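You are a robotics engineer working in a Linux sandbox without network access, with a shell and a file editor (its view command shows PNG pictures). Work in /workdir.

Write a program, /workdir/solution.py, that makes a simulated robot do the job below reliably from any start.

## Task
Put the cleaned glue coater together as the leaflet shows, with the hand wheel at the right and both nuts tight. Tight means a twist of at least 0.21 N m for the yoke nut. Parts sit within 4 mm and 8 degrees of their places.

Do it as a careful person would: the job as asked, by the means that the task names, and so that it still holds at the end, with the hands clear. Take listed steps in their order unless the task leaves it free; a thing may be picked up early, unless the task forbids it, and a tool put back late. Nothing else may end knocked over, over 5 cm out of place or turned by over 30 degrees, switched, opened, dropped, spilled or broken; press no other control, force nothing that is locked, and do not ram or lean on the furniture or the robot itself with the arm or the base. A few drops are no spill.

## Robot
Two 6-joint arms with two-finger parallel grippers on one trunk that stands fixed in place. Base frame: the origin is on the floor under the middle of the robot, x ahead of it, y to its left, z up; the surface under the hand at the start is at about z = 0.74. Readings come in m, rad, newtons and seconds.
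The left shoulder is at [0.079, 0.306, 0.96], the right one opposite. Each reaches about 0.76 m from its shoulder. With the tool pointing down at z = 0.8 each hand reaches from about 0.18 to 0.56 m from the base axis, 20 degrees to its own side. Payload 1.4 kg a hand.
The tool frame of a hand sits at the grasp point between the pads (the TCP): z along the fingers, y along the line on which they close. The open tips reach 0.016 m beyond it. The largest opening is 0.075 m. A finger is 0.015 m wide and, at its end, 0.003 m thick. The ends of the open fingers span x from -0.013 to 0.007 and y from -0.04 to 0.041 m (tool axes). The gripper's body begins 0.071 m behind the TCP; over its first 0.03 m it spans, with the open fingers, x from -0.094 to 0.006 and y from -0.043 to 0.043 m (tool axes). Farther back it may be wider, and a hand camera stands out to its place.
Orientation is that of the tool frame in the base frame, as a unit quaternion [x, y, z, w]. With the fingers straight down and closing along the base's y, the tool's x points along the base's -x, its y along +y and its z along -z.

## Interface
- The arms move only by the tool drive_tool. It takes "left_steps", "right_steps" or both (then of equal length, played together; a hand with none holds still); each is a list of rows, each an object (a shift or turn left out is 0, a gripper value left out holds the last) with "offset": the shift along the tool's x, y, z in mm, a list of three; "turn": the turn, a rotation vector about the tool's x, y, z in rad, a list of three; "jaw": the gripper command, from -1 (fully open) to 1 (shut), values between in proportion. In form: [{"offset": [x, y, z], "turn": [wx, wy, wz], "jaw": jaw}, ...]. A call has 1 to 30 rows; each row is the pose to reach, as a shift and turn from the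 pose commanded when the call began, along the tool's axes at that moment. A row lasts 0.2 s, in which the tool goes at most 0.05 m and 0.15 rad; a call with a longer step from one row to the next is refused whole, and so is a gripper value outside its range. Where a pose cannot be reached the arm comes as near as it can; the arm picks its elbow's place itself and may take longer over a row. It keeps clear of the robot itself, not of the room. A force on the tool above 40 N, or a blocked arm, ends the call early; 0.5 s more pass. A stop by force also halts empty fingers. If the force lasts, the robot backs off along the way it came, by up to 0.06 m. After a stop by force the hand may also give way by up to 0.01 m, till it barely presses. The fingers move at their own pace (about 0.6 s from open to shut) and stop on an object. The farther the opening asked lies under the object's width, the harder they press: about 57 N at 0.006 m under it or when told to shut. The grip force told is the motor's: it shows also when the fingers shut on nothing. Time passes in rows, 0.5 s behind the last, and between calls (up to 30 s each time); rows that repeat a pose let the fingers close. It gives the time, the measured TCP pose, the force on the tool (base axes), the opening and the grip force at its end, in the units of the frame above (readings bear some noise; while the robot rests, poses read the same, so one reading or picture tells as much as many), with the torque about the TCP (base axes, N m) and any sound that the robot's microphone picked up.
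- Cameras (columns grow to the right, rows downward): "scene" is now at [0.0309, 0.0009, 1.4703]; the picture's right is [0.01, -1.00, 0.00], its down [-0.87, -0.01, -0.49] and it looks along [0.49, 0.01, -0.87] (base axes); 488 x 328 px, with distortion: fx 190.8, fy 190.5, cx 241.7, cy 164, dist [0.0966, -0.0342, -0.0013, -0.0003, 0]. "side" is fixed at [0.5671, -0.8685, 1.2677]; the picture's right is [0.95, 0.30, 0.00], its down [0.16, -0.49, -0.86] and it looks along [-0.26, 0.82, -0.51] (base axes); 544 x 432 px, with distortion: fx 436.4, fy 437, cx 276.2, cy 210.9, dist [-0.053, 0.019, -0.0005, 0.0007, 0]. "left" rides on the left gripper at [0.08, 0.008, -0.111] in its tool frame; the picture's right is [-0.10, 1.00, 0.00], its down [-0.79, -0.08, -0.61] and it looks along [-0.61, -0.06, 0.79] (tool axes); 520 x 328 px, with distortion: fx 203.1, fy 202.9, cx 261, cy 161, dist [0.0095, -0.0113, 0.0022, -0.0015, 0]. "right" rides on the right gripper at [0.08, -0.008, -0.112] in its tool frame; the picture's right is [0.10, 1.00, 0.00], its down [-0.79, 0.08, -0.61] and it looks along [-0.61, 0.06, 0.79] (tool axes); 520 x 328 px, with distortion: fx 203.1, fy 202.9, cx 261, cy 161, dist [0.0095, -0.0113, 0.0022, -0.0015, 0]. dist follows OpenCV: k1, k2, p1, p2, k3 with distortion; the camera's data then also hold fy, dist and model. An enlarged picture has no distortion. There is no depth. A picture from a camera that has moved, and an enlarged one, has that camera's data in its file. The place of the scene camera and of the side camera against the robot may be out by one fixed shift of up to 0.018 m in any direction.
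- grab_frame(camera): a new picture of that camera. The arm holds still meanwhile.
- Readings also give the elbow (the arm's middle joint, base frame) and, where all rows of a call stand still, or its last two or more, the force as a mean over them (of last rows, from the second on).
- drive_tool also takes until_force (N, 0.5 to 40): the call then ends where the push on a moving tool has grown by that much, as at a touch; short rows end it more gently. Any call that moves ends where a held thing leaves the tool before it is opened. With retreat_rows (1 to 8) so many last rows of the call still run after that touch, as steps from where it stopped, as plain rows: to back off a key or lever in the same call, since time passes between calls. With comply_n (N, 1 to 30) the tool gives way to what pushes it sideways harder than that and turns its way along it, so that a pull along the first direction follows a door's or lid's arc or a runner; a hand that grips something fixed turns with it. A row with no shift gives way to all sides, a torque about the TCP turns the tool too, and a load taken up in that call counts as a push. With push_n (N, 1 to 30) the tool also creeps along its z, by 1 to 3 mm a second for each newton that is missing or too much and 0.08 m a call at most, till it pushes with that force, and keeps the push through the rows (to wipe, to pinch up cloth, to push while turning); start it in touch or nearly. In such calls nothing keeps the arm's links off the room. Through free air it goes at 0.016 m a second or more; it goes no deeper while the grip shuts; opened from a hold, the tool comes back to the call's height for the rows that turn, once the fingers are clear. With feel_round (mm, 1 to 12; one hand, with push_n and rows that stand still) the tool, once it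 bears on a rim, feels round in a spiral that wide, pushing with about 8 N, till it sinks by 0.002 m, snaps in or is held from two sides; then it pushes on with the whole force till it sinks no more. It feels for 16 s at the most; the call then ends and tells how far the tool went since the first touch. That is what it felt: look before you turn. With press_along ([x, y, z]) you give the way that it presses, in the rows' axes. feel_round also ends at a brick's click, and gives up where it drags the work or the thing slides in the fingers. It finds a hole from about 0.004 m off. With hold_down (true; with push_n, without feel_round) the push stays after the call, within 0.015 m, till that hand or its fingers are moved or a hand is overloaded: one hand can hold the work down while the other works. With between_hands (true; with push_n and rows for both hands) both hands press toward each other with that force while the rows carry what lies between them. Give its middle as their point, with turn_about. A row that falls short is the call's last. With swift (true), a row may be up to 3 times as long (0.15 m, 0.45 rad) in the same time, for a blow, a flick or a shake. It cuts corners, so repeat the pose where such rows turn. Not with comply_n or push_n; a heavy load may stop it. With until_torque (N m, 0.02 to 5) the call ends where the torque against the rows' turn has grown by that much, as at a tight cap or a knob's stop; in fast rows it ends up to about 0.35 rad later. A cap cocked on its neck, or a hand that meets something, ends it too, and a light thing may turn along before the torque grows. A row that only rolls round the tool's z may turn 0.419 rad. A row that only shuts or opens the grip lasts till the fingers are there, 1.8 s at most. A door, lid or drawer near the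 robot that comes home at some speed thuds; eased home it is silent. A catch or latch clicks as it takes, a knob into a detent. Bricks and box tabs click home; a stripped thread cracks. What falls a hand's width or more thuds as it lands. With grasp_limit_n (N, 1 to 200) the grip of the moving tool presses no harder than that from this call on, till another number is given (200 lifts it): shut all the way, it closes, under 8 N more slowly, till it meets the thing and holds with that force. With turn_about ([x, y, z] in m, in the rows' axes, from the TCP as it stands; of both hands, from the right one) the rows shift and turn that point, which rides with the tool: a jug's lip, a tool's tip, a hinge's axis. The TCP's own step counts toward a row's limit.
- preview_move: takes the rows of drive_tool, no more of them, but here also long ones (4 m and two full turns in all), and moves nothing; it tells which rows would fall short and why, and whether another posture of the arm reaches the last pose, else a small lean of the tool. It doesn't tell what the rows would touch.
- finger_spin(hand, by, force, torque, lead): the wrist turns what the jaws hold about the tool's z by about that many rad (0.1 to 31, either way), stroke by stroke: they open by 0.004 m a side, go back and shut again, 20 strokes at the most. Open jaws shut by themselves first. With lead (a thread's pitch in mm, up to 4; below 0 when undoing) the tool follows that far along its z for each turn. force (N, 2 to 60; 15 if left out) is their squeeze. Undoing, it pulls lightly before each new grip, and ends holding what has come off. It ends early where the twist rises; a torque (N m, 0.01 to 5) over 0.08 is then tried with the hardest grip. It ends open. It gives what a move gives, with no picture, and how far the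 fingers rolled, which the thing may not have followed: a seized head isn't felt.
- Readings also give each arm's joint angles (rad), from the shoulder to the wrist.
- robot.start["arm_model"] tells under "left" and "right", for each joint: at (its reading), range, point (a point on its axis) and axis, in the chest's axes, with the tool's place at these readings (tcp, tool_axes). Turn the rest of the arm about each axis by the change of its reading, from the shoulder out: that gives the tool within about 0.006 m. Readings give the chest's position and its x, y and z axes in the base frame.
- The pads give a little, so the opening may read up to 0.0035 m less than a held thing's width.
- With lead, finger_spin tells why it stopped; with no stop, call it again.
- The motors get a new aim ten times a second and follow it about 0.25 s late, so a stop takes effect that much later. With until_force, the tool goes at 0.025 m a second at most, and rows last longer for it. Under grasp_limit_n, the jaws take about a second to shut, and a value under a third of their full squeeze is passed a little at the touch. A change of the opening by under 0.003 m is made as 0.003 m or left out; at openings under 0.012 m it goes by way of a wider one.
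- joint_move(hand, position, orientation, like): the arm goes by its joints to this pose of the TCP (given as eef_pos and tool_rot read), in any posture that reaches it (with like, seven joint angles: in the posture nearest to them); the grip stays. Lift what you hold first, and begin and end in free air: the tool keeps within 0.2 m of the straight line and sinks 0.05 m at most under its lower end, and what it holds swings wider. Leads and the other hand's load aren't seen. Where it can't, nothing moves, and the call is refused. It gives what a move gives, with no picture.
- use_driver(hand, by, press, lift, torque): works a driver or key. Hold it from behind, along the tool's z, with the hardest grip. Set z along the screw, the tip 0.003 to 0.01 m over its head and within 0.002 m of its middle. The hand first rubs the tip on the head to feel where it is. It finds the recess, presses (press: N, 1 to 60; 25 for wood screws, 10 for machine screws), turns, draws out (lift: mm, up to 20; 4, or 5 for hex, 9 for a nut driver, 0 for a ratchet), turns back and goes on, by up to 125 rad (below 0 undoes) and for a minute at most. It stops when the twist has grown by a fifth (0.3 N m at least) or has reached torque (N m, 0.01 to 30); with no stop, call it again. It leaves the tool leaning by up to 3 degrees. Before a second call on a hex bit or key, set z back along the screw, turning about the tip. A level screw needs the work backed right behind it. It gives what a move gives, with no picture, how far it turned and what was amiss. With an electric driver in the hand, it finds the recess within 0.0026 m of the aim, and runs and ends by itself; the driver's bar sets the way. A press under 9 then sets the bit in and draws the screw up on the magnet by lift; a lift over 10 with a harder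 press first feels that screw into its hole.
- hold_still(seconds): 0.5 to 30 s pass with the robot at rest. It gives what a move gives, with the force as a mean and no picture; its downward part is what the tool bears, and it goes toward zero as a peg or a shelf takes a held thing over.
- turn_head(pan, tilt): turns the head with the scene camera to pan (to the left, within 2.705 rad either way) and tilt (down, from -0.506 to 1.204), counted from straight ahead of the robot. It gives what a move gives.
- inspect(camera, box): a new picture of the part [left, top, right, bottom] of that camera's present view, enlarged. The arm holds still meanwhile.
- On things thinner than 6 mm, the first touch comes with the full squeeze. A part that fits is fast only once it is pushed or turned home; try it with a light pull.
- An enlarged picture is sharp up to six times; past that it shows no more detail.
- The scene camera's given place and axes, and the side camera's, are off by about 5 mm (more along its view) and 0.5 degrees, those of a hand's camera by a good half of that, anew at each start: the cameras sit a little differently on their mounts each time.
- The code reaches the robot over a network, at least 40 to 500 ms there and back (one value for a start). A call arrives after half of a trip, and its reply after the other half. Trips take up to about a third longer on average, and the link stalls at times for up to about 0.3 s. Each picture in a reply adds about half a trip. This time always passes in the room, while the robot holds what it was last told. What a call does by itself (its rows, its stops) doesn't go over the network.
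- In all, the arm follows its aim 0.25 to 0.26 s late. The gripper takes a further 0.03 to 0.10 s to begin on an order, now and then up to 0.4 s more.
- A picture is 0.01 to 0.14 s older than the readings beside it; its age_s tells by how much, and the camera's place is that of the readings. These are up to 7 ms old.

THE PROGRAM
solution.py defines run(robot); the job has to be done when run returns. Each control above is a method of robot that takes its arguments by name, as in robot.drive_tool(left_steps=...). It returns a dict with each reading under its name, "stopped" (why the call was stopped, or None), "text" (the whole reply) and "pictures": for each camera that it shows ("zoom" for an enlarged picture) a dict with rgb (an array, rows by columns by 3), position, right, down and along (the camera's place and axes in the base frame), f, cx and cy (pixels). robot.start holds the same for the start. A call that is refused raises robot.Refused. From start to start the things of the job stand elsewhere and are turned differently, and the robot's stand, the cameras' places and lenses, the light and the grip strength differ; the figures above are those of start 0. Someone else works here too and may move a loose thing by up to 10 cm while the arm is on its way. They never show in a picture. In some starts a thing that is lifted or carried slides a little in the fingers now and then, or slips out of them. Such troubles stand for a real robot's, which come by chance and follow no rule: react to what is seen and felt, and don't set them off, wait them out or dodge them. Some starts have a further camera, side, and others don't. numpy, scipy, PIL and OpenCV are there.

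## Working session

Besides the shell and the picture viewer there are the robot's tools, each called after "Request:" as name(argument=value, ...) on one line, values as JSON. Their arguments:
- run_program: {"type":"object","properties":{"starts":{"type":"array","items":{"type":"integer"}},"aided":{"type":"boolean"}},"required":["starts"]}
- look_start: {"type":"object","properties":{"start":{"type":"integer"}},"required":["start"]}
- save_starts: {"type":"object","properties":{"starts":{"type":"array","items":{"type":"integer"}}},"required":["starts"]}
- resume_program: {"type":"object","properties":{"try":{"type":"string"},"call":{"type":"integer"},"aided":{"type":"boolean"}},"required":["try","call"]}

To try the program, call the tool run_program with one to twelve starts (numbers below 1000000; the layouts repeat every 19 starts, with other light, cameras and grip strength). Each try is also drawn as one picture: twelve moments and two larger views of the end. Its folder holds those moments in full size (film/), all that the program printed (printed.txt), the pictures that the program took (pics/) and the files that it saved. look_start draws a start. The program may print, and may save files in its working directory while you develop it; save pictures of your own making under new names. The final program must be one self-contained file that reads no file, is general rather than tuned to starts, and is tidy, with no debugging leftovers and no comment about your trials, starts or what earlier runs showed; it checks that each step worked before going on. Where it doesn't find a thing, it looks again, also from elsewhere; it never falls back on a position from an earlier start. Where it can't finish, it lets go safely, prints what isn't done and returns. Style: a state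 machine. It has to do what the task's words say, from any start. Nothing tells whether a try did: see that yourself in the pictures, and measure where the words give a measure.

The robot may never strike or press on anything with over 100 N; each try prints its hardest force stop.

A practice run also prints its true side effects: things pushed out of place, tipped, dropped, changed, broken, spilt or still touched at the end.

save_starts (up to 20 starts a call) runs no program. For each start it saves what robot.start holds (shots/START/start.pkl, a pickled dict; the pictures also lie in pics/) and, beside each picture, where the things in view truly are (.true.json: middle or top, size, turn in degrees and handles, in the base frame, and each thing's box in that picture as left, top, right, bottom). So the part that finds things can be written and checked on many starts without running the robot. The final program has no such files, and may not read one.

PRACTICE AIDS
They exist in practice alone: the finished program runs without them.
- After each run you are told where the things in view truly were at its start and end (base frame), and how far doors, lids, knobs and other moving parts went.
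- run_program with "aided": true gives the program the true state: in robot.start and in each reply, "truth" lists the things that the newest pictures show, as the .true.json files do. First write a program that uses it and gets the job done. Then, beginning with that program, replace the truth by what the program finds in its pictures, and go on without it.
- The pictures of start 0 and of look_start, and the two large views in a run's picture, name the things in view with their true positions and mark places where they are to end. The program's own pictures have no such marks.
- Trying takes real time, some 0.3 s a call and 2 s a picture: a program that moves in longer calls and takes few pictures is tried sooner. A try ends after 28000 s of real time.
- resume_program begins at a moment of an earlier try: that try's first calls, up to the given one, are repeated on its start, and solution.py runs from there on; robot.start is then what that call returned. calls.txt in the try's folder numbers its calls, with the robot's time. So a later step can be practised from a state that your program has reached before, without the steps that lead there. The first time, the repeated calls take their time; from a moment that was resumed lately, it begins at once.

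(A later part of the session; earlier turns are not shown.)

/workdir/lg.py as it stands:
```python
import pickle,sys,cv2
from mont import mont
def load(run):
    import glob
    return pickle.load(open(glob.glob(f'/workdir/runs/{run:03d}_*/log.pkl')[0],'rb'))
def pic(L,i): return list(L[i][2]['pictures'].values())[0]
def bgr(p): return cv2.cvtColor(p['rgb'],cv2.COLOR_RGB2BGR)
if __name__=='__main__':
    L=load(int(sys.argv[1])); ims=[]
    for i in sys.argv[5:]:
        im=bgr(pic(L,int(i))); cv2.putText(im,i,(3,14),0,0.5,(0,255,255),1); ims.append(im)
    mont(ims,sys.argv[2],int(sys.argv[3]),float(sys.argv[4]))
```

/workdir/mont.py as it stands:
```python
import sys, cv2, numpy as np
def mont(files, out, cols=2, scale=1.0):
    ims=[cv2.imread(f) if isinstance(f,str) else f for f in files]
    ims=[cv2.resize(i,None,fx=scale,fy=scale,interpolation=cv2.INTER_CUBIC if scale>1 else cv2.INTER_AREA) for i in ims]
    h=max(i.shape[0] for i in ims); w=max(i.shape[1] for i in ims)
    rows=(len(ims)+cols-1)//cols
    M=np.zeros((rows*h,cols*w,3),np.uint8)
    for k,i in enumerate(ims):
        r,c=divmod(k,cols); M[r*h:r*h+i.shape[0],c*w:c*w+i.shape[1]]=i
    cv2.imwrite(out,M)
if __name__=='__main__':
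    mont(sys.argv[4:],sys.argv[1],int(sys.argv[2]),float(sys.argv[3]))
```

View /workdir/v/a.png

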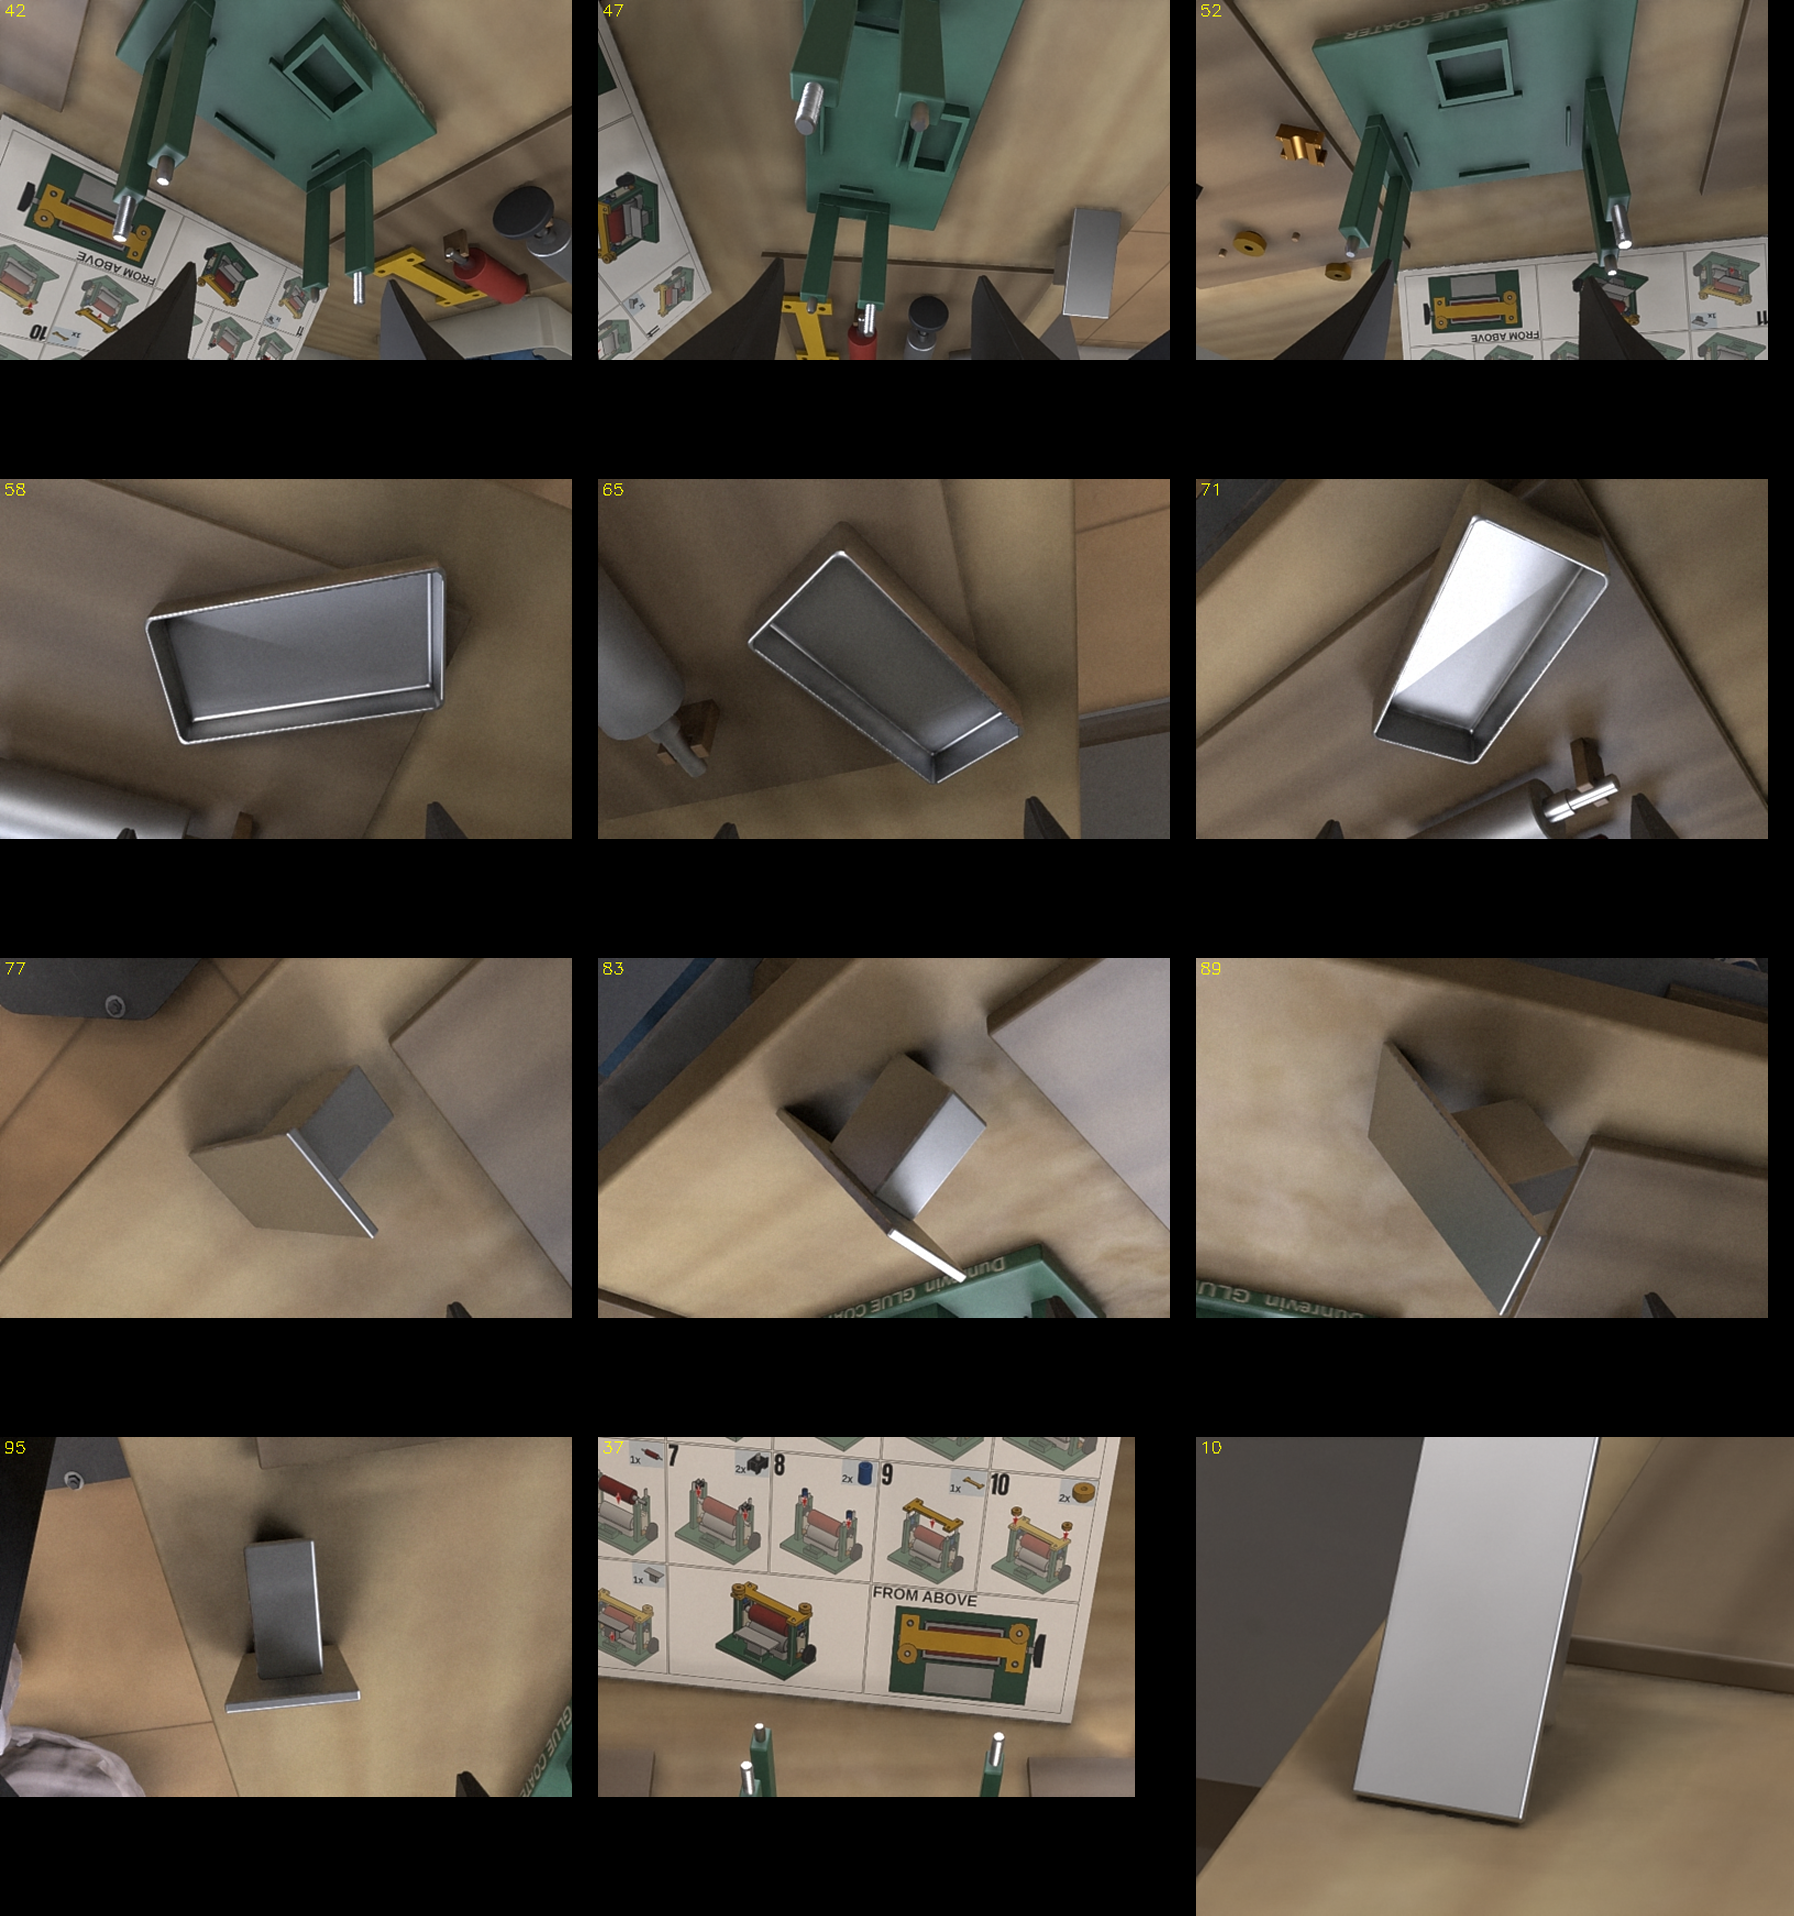

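View /workdir/v/b.png

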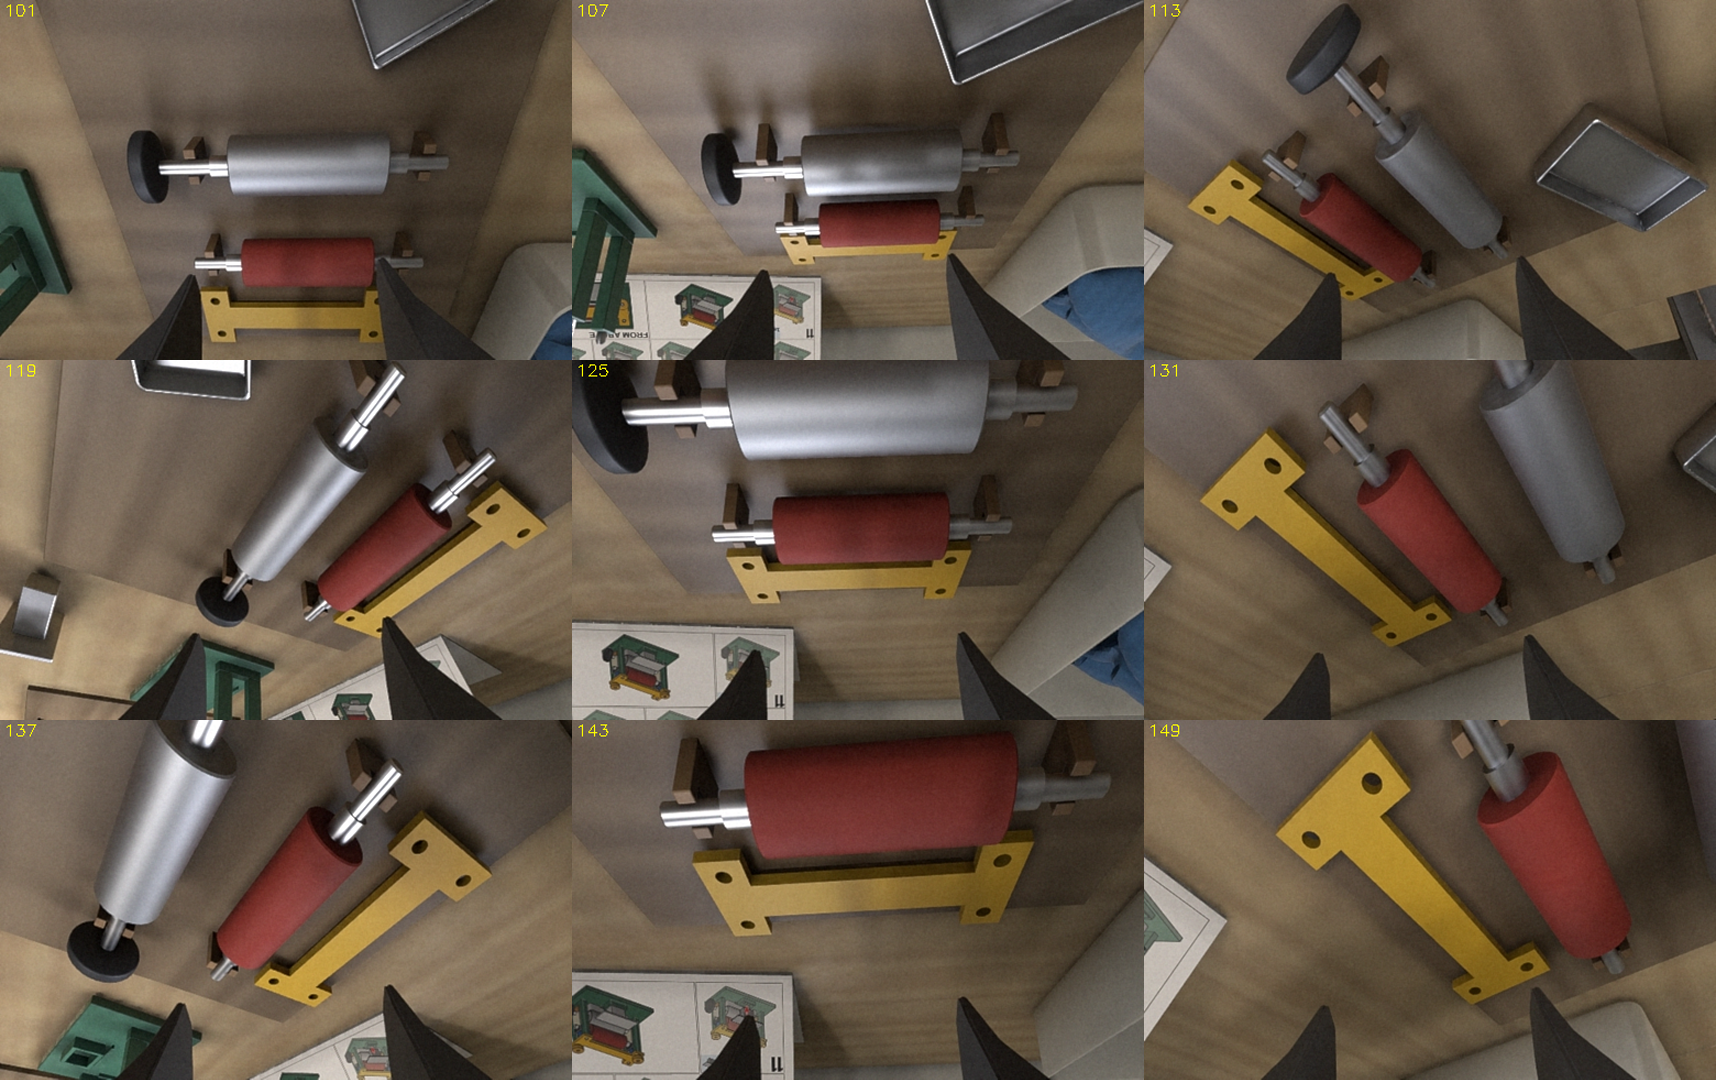

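View /workdir/v/c.png

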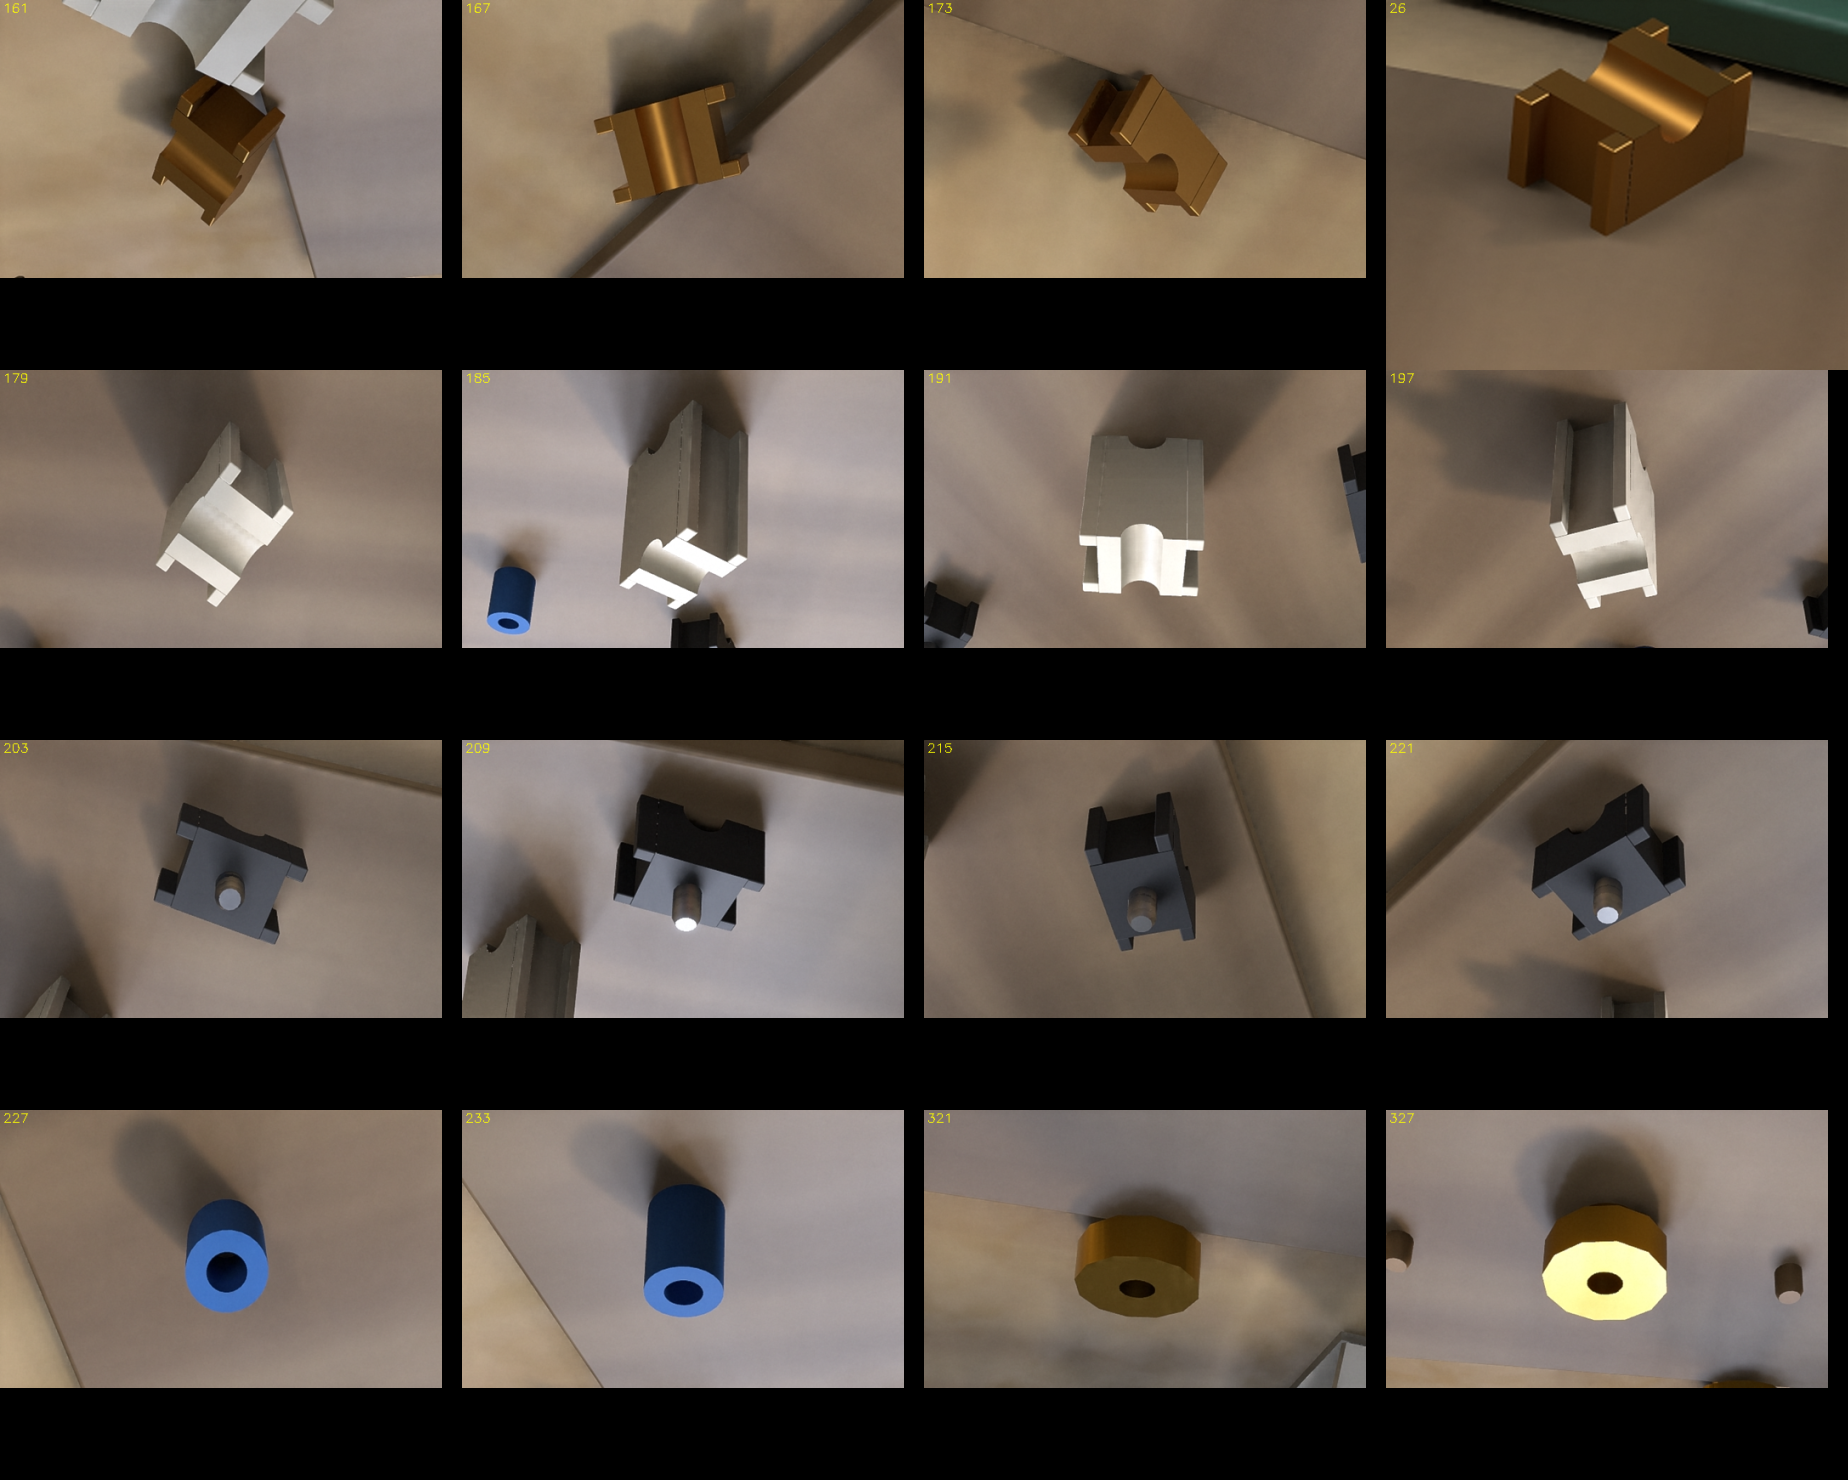

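```bash
cd /workdir; mkdir -p src; cat > src/a_geom.py <<'EOF'
"""Puts the glue coater together as its leaflet shows.

Every part is known by its shape alone.  The head camera finds the parts, a
hand's camera measures each one before it is gripped and again, against the
frame, before it is fitted.  A state machine takes the leaflet's steps in
order and checks each of them in a picture.
"""
import itertools

import cv2
import numpy as np
from scipy.spatial import ConvexHull
from scipy.spatial.transform import Rotation

MM = 1e-3
DEG = np.pi / 180
EX, EY, EZ = np.eye(3)


# ---------------------------------------------------------------- poses

def rot(vector):
    """Rotation matrix of a rotation vector."""
    return cv2.Rodrigues(np.asarray(vector, float).reshape(3, 1))[0]


def rotvec(matrix):
    return Rotation.from_matrix(matrix[:3, :3]).as_rotvec()


def angle_between(A, B):
    """Angle by which the axes of two poses differ."""
    trace = np.sum(A[:3, :3] * B[:3, :3])
    return float(np.arccos(np.clip((trace - 1) / 2, -1, 1)))


def pose(p=(0, 0, 0), R=None):
    T = np.eye(4)
    T[:3, 3] = p
    if R is not None:
        T[:3, :3] = R
    return T


def turn(axis, angle):
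    return pose(R=rot(np.asarray(axis, float) * angle))


def inv(T):
    return pose(-T[:3, :3].T @ T[:3, 3], T[:3, :3].T)


def apply(T, points):
    return np.asarray(points) @ T[:3, :3].T + T[:3, 3]


def shifted(T, by):
    """The pose moved along the outer axes."""
    return pose(T[:3, 3] + by, T[:3, :3])


def nudged(T, step):
    """The pose moved by a shift and a turn about its origin (outer axes)."""
    return pose(T[:3, 3] + step[:3], rot(step[3:]) @ T[:3, :3])


def step_between(A, B):
    """The shift and turn that nudge A into B."""
    return np.r_[B[:3, 3] - A[:3, 3], rotvec(B[:3, :3] @ A[:3, :3].T)]


def blend(A, B, share):
    return nudged(A, step_between(A, B) * share)


def unit(v):
    v = np.asarray(v, float)
    return v / np.maximum(np.linalg.norm(v, axis=-1, keepdims=True), 1e-12)


def norm(v):
    return float(np.linalg.norm(v))


def wrap(angle):
    return (angle + np.pi) % (2 * np.pi) - np.pi


def yaw_of(T):
    return float(np.arctan2(T[1, 0], T[0, 0]))


def swing(a, b):
    """The shortest rotation that takes direction a to direction b."""
    a, b = unit(a), unit(b)
    axis = np.cross(a, b)
    if norm(axis) < 1e-9:
        axis = np.cross(a, EX if abs(a[0]) < 0.9 else EY) * 1e-9
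    return rot(unit(axis * 1e9) * np.arctan2(norm(axis), a @ b))


# ---------------------------------------------------------------- shapes

def box(x0, x1, y0, y1, z0, z1):
    """Corners of a box (all shapes are given in mm)."""
    return np.array(list(itertools.product((x0, x1), (y0, y1), (z0, z1))), float)


def ring(radius, sides=32):
    a = np.arange(sides) * 2 * np.pi / sides
    return radius * np.c_[np.cos(a), np.sin(a)]


def lathe(profile, at=(0, 0), sides=32):
    """Corners of a convex turned piece along z; profile: (z, radius) pairs."""
    return np.vstack([np.c_[ring(r, sides) + at, np.full(sides, z)] for z, r in profile])


def shaft(x0, x1, radius, sides=32):
    """Corners of a cylinder along x."""
    return lathe(((x0, radius), (x1, radius)), sides=sides)[:, [2, 0, 1]]


def rim(radius, z, at=(0, 0)):
    """The upper or lower edge of a hole along z, as a closed line."""
    return np.c_[ring(radius, 24) + at, np.full(24, z)]


class Shape:
    """A solid made of convex pieces, with points spread along its edges."""

    def __init__(self, pieces, lines=(), spacing=1.5):
        self.pieces = [np.asarray(p, float) * MM for p in pieces]
        self.spacing = spacing * MM
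        faces, edges = zip(*(self._hull(p) for p in self.pieces))
        self.planes = np.vstack(faces)
        self.first = np.cumsum([0] + [len(f) for f in faces[:-1]])
        self.corners = np.vstack(self.pieces)
        self.low, self.high = self.corners.min(0), self.corners.max(0)
        self.radius = float(np.linalg.norm(self.corners, axis=1).max())
        rows = [self._outer(self._spread(e), k) for k, e in enumerate(edges)]
        for points, normal in lines:
            points = np.asarray(points, float) * MM
            ends = np.roll(points, -1, 0)
            rows.append(self._spread([(a, b, normal, normal) for a, b in zip(points, ends)]))
        rows = np.vstack(rows)
        self.points, self.tangents = rows[:, 0:3], rows[:, 3:6]
        self.left, self.right, self.length = rows[:, 6:9], rows[:, 9:12], rows[:, 12]
        self.smooth = rows[:, 13] > 0

    @staticmethod
    def _hull(corners):
        hull = ConvexHull(corners)
        planes = hull.equations
        key = planes * (1, 1, 1, 100)
        label = (np.abs(key[:, None] - key[None]).max(2) < 1e-4).argmax(1)
        edges = []
        for i, near in enumerate(hull.neighbors):
            for k, j in enumerate(near):
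                if i < j and label[i] != label[j]:
                    a, b = corners[np.delete(hull.simplices[i], k)]
                    edges.append((a, b, planes[i, :3], planes[j, :3]))
        return planes[np.unique(label)], edges

    def _spread(self, edges):
        rows = []
        for a, b, left, right in edges:
            length = norm(b - a)
            count = max(1, round(length / self.spacing))
            along = (np.arange(count)[:, None] + 0.5) / count
            smooth = 0.93 < np.dot(left, right) < 1 - 1e-9
            rest = np.r_[(b - a) / length, left, right, length / count, smooth]
            rows.append(np.c_[a + along * (b - a), np.tile(rest, (count, 1))])
        return np.vstack(rows)

    def _outer(self, rows, piece):
        """Drops edge points that lie in the solid or on a seam of two pieces."""
        u = rows[:, 6:9]
        v = np.cross(rows[:, 3:6], u)
        a = (np.arange(24)[:, None, None] + 0.5) * np.pi / 12
        around = rows[:, :3] + 0.3 * MM * (np.cos(a) * u + np.sin(a) * v)
        inside = (self._depths(around.reshape(-1, 3)) < 1e-7).reshape(24, len(rows), -1)
        own, every = inside[:, :, piece].sum(0), inside.any(2).sum(0)
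        seam = (every > own) & ((every >= 11) & (every <= 14) | (rows[:, 13] > 0))
        return rows[(every < 23) & ~seam]

    def _depths(self, points):
        beyond = points @ self.planes[:, :3].T + self.planes[:, 3]
        return np.maximum.reduceat(beyond, self.first, axis=1)

    def clearance(self, points):
        """How far points lie outside the solid, at least (below 0: inside)."""
        return self._depths(points).min(1)

    def hides(self, points, eye, swell=-0.15 * MM):
        """Which points the solid hides from an eye."""
        if not len(points):
            return np.zeros(0, bool)
        start = (points @ self.planes[:, :3].T + (self.planes[:, 3] - swell)).astype(np.float32)
        end = (self.planes[:, :3] @ eye + self.planes[:, 3] - swell).astype(np.float32)
        with np.errstate(divide="ignore", invalid="ignore"):
            cross = start / (start - end)
        enter = np.where(start > 0, np.where(end > 0, 2, cross), 0)
        leave = np.where((end > 0) & (start <= 0), cross, 1)
        enter = np.maximum.reduceat(enter, self.first, axis=1)
        leave = np.minimum.reduceat(leave, self.first, axis=1)
        return (enter < leave).any(1)

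    def seen_from(self, eye, most=None):
        """The edge points that an eye sees, and which of them are on an outline."""
        ray = eye - self.points
        a = np.einsum("ij,ij->i", ray, self.left) > 0
        b = np.einsum("ij,ij->i", ray, self.right) > 0
        index = np.flatnonzero(np.where(self.smooth, a != b, a | b))
        weight = self.length[index]
        if most and len(index) > most:
            total = np.cumsum(weight)
            marks = (np.arange(most) + 0.5) * total[-1] / most
            chosen, counts = np.unique(np.searchsorted(total, marks), return_counts=True)
            index, weight = index[chosen], counts * total[-1] / most
        free = ~self.hides(self.points[index], eye)
        return index[free], weight[free], (a != b)[index[free]]
EOF
cat > src/c_see.py <<'EOF'


# ---------------------------------------------------------------- pictures

class View:
    """A picture without distortion and the pose of its camera."""

    def __init__(self, picture, camera=None):
        self.rgb = picture["rgb"]
        self.f = float(picture["f"])
        self.centre = np.array([picture["cx"], picture["cy"]], float)
        self.size = np.array(self.rgb.shape[1::-1])
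        self.T = camera_pose(picture) if camera is None else camera
        self._tones = {}

    @property
    def eye(self):
        return self.T[:3, 3]

    def project(self, points):
        local = (np.asarray(points) - self.eye) @ self.T[:3, :3]
        depth = np.maximum(local[..., 2], 1e-3)
        return self.centre + self.f * local[..., :2] / depth[..., None], depth

    def ray(self, pixel):
        flat = (np.asarray(pixel, float) - self.centre) / self.f
        return unit(np.concatenate([flat, np.ones_like(flat[..., :1])], -1) @ self.T[:3, :3].T)

    def on_level(self, pixel, z):
        """Where the rays of pixels meet a level plane."""
        ray = self.ray(pixel)
        return self.eye + ray * ((z - self.eye[2]) / np.minimum(ray[..., 2:], -1e-3))

    def within(self, pixels, margin=2):
        return np.all((pixels > margin) & (pixels < self.size - 1 - margin), axis=-1)

    def tones(self, blur=0.8):
        """Brightness and two colour differences, nearly free of the light's strength."""
        if blur not in self._tones:
            soft = cv2.GaussianBlur(self.rgb.astype(np.float32), (0, 0), blur)
            r, g, b = np.moveaxis(np.log(soft + 22), 2, 0)
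            self._tones[blur] = np.dstack([(r + g + b) / 3, 1.6 * (r - g), 1.2 * ((r + g) / 2 - b)])
        return self._tones[blur]


def camera_pose(picture):
    u, _, v = np.linalg.svd(np.c_[picture["right"], picture["down"], picture["along"]])
    return pose(picture["position"], u @ v)


class Edges:
    """The edges of a placed shape as a view should show them."""

    def __init__(self, view, shape, T, screens=(), most=500):
        back = inv(T)
        index, weight, outline = shape.seen_from(apply(back, view.eye), most)
        points = apply(T, shape.points[index])
        pixels, depth = view.project(points)
        keep = view.within(pixels) & (depth > 0.02)
        for other, place, swell in screens:
            back = inv(place)
            keep[keep] = ~other.hides(apply(back, points[keep]), apply(back, view.eye), swell)
        self.index, self.outline = index[keep], outline[keep]
        self.points, self.pixels, self.depth = points[keep], pixels[keep], depth[keep]
        ahead = self.points + 1e-4 * shape.tangents[self.index] @ T[:3, :3].T
        along = (view.project(ahead)[0] - self.pixels) / 1e-4
        self.weight = weight[keep] * np.linalg.norm(along, axis=1)
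        self.along = unit(along)
        self.across = self.along[:, ::-1] * (1, -1)

    def __len__(self):
        return len(self.index)

    def search(self, view, reach):
        """For each point the likeliest edge across it: offset (px) and firmness."""
        stride = max(1.0, reach / 8)
        count = int(np.ceil(reach / stride)) + 2
        steps = np.arange(-count, count + 1) * stride
        grid = (self.pixels[:, None, None] + steps[None, :, None, None] * self.across[:, None, None]
                + np.array([-1.5, 0, 1.5])[None, None, :, None] * stride * self.along[:, None, None])
        grid = grid.reshape(len(self), -1, 2).astype(np.float32)
        tones = view.tones(0.8 if stride < 1.5 else 1.6)
        strip = cv2.remap(tones, grid[..., 0], grid[..., 1], cv2.INTER_LINEAR,
                          borderMode=cv2.BORDER_REPLICATE).reshape(len(self), -1, 3, 3)
        mean = strip.mean(2)
        rise = np.linalg.norm(mean[:, 2:] - mean[:, :-2], axis=2)
        slant = np.linalg.norm(strip[:, 1:-1, 2] - strip[:, 1:-1, 0], axis=2) / 1.5
        before, here, after = rise[:, :-2], rise[:, 1:-1], rise[:, 2:]
        peak = (here >= before) & (here > after)
        shift = 0.5 * (after - before) / np.maximum(2 * here - before - after, 1e-6)
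        offsets = steps[2:-2] + np.clip(shift, -0.5, 0.5) * stride
        clear = np.maximum(here - 1.5 * slant[:, 1:-1], 0)
        firm = peak * clear ** 2 / (clear ** 2 + 0.05 ** 2)
        best = (firm * here ** 0.3 * np.exp(-1.5 * (offsets / reach) ** 2)).argmax(1)
        rows = np.arange(len(self))
        return offsets[rows, best], firm[rows, best]

    def slopes(self, view, origin):
        """How the offsets change with a shift and a turn about origin."""
        flat = (self.pixels - view.centre) / view.f
        local = np.c_[self.across, -np.einsum("ij,ij->i", self.across, flat)]
        push = local @ view.T[:3, :3].T * (view.f / self.depth)[:, None]
        return np.c_[push, np.cross(self.points - origin, push)]


class Fit:
    """A fitted pose, how sure it is, and how well the pictures bear it out."""

    def __init__(self, T, information, found, expected):
        self.T, self.information = T, information
        self.found, self.expected = found, expected
        self.share = found / max(expected, 1e-9)
        self.score = found - 0.45 * expected


def prior(shift, turn_by, axes=None):
    """Information matrix of a pose known within so many m and rad."""
    spread = np.r_[np.broadcast_to(shift, 3), np.broadcast_to(turn_by, 3)].astype(float)
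    frame = np.kron(np.eye(2), np.eye(3) if axes is None else axes[:3, :3])
    return frame @ np.diag(spread ** -2.0) @ frame.T


def fit(views, bodies, T, known=None, reach=3 * MM, screens=(), anchor=None, most=500):
    """Moves a rigid group of shapes till their edges lie on those in the views.

    bodies are (shape, pose in the group) pairs; screens are (shape, pose, swell)
    of things that may hide them; known is the information about anchor.
    """
    anchor = T if anchor is None else anchor
    known = prior(0.02, 0.3) if known is None else known
    scale = [v.f / norm(v.eye - T[:3, 3]) for v in views]
    reaches = [max(reach * s, 2.5) for s in scale]
    last = 0
    while last < 2:
        last += max(reaches) <= 2.5
        rows, found, expected = [], 0.0, 0.0
        for view, wide in zip(views, reaches):
            for k, (shape, place) in enumerate(bodies):
                others = [(s, T @ p, -0.15 * MM) for j, (s, p) in enumerate(bodies) if j != k]
                edges = Edges(view, shape, T @ place, list(screens) + others, most)
                if not len(edges):
                    continue
                offset, firm = edges.search(view, wide)
                weight = edges.weight * np.where(edges.outline, 1.0, 0.6)
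                found += weight @ (firm * np.exp(-0.5 * (offset / 1.2) ** 2))
                expected += weight.sum()
                rows.append(np.c_[edges.slopes(view, T[:3, 3]), offset,
                                  firm * weight / 12, np.full(len(edges), wide / 3.5)])
        if not rows:
            return Fit(T, known, 0.0, 0.0)
        rows = np.vstack(rows)
        slopes, offset, weight, noise = rows[:, :6], rows[:, 6], rows[:, 7], rows[:, 8]
        pull = step_between(T, anchor)
        step = np.zeros(6)
        for soft in (3.0, 2.0, 1.5, 1.2):
            miss = (offset - slopes @ step) / (noise * soft)
            trust = weight / noise ** 2 / (1 + miss ** 2) ** 2
            information = slopes.T @ (slopes * trust[:, None]) + known
            step = np.linalg.solve(information, slopes.T @ (trust * offset) + known @ pull)
        T = nudged(T, step)
        reaches = [max(r * 0.65, 2.5) for r in reaches]
    return Fit(T, information, found, expected)
EOF
cat > dev.py <<'EOF'
import glob,sys,pickle
_src=''.join(open(f).read() for f in sorted(glob.glob('/workdir/src/[a-z]_*.py')))
exec(compile(_src,'/workdir/built.py','exec'),globals())
open('/workdir/built.py','w').write(_src)
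from mont import mont
from lg import load,pic
np.set_printoptions(precision=4,suppress=True,linewidth=170)
def draw(view,items,scale=2,screens=(),col=(0,255,255),im=None,crop=None):
    if im is None: im=cv2.resize(cv2.cvtColor(view.rgb,cv2.COLOR_RGB2BGR),None,fx=scale,fy=scale,interpolation=cv2.INTER_CUBIC)
    allp=[]
    for k,(shape,T) in enumerate(items):
        e=Edges(view,shape,T,list(screens)+[(s,p,-0.15e-3) for j,(s,p) in enumerate(items) if j!=k],most=None)
        for p in e.pixels: cv2.circle(im,tuple(int(round(v*8)) for v in ((p+0.5)*scale-0.5)),6,col,-1,cv2.LINE_AA,3)
        allp+=list(e.pixels)
    if crop and allp:
        a=np.array(allp)*scale; lo=np.maximum(a.min(0)-crop,0).astype(int); hi=(a.max(0)+crop).astype(int)
        im=im[lo[1]:hi[1],lo[0]:hi[0]]
    return im
def tpose(t): return pose(t['centre'],rot(EZ*t['yaw']*DEG))
def mm(s): return np.r_[s[:3]*1000,s[3:]/DEG].round(2)
EOF
python3 - <<'EOF'
from dev import *
L=load(5)
for i in (5,6): 
    print(i,L[i][1],L[i][3]['name'])
v=View(pic(L,5)); w=View(pic(L,6))
a=cv2.resize(cv2.cvtColor(v.rgb,4),None,fx=2,fy=2,interpolation=cv2.INTER_CUBIC);b=cv2.resize(cv2.cvtColor(w.rgb,4),None,fx=2,fy=2,interpolation=cv2.INTER_CUBIC)
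mont([a[:,150:850],b[:,150:900]],'v/a.png',2,1)
EOF
```

```text
5 {'camera': 'scene', 'box': [203, 118, 285, 173]} coater frame
6 {'camera': 'side', 'box': [296, 137, 428, 241]} coater frame
```

View /workdir/v/a.png

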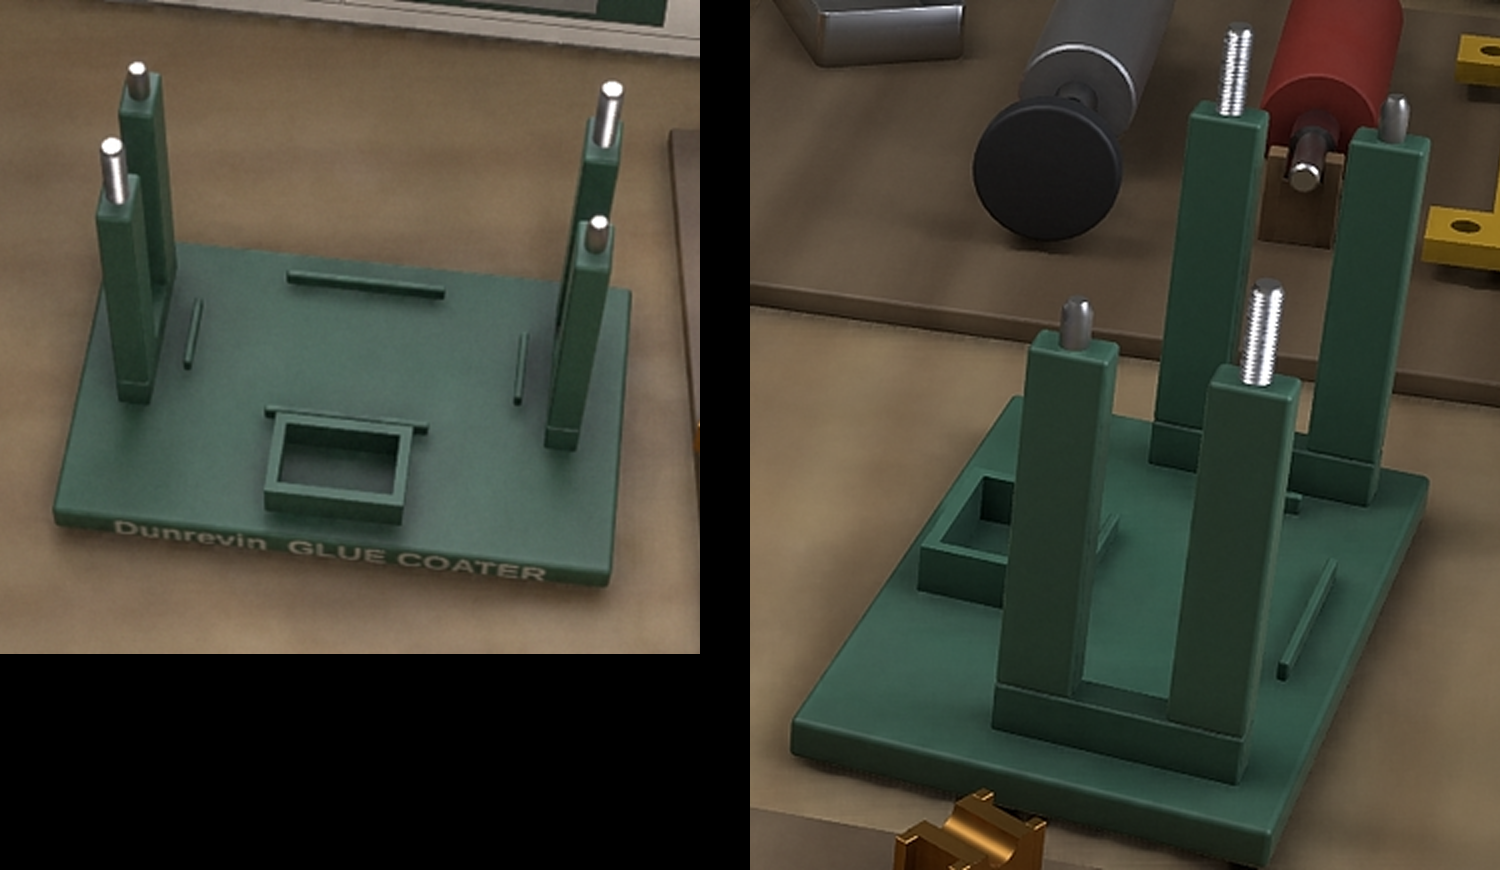

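```bash
cd /workdir; python3 - <<'EOF'
from dev import *
from scipy.optimize import least_squares
L=load(5)
v=View(pic(L,5)); w=View(pic(L,6))
S=lambda x,y:np.array([(x+150)/2-.25,y/2-.25]); D=lambda x,y:np.array([(x-600)/2-.25,y/2-.25])
pts={'FR':(S(611,574),D(791,720)),'BR':(S(632,291),D(1274,833)),'FL':(S(53,512),D(1013,396)),
'studBR':(S(611,90),D(1268,285)),'studFL':(S(112,146),D(1240,28)),'pinFR':(S(599,222),D(1077,300)),'pinBL':(S(137,69),D(1397,98)),
'postFR_fr':(S(611,256),D(1028,344)),'sillFR_top':(S(577,433),D(995,682)),'sillFR_bot':(S(576,451),D(992,727)),'sockFRtop':(S(405,505),D(921,545)),'sockFRbot':(S(402,524),D(918,589)),'ribB_r':(S(445,289),D(1288,664))}
# correct each camera by base corners / stud tops
T=pose((0.49,-0.004,0.74),rot(EZ*-97*DEG))
for k,(a,b) in pts.items():
    f=lambda X:np.r_[v.project(X)[0]-a,w.project(X)[0]-b]
    r=least_squares(f,[0.5,0,0.8],x_scale=1e-3); print(k,(apply(inv(T),r.x)*1000).round(1),r.fun.round(1))
EOF
```

```text
FR [104.2 -59.8  30.2] [ 0.8  1.7  1.3 -0.6]
BR [103.   65.1  29.5] [-0.  -0.1 -0.   0. ]
FL [-94.8 -60.8  30.3] [ 0.5  1.2  0.9 -0.5]
studBR [ 81.4  42.4 164.8] [ 0.3  0.9  0.5 -0.4]
studFL [-73.7  -2.3 165.5] [ 0.3  0.9  0.6 -0.5]
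pinFR [ 82.2  -1.9 152.4] [ 0.5  1.4  0.9 -0.6]
pinBL [-74.2  41.7 152.4] [ 0.1  0.5  0.3 -0.3]
postFR_fr [ 88.6 -10.  142.6] [ 1.9  5.   3.4 -2. ]
sillFR_top [ 87.  -11.8  44.4] [ 0.5  1.3  0.9 -0.4]
sillFR_bot [ 87.9 -11.2  31.5] [ 0.5  1.3  0.9 -0.5]
sockFRtop [ 29.7 -50.4  45.7] [ 0.5  1.2  0.9 -0.5]
sockFRbot [ 29.2 -50.2  31.7] [ 0.6  1.6  1.1 -0.6]
ribB_r [33.2 51.6 35.8] [ 0.1  0.4  0.2 -0.1]
```

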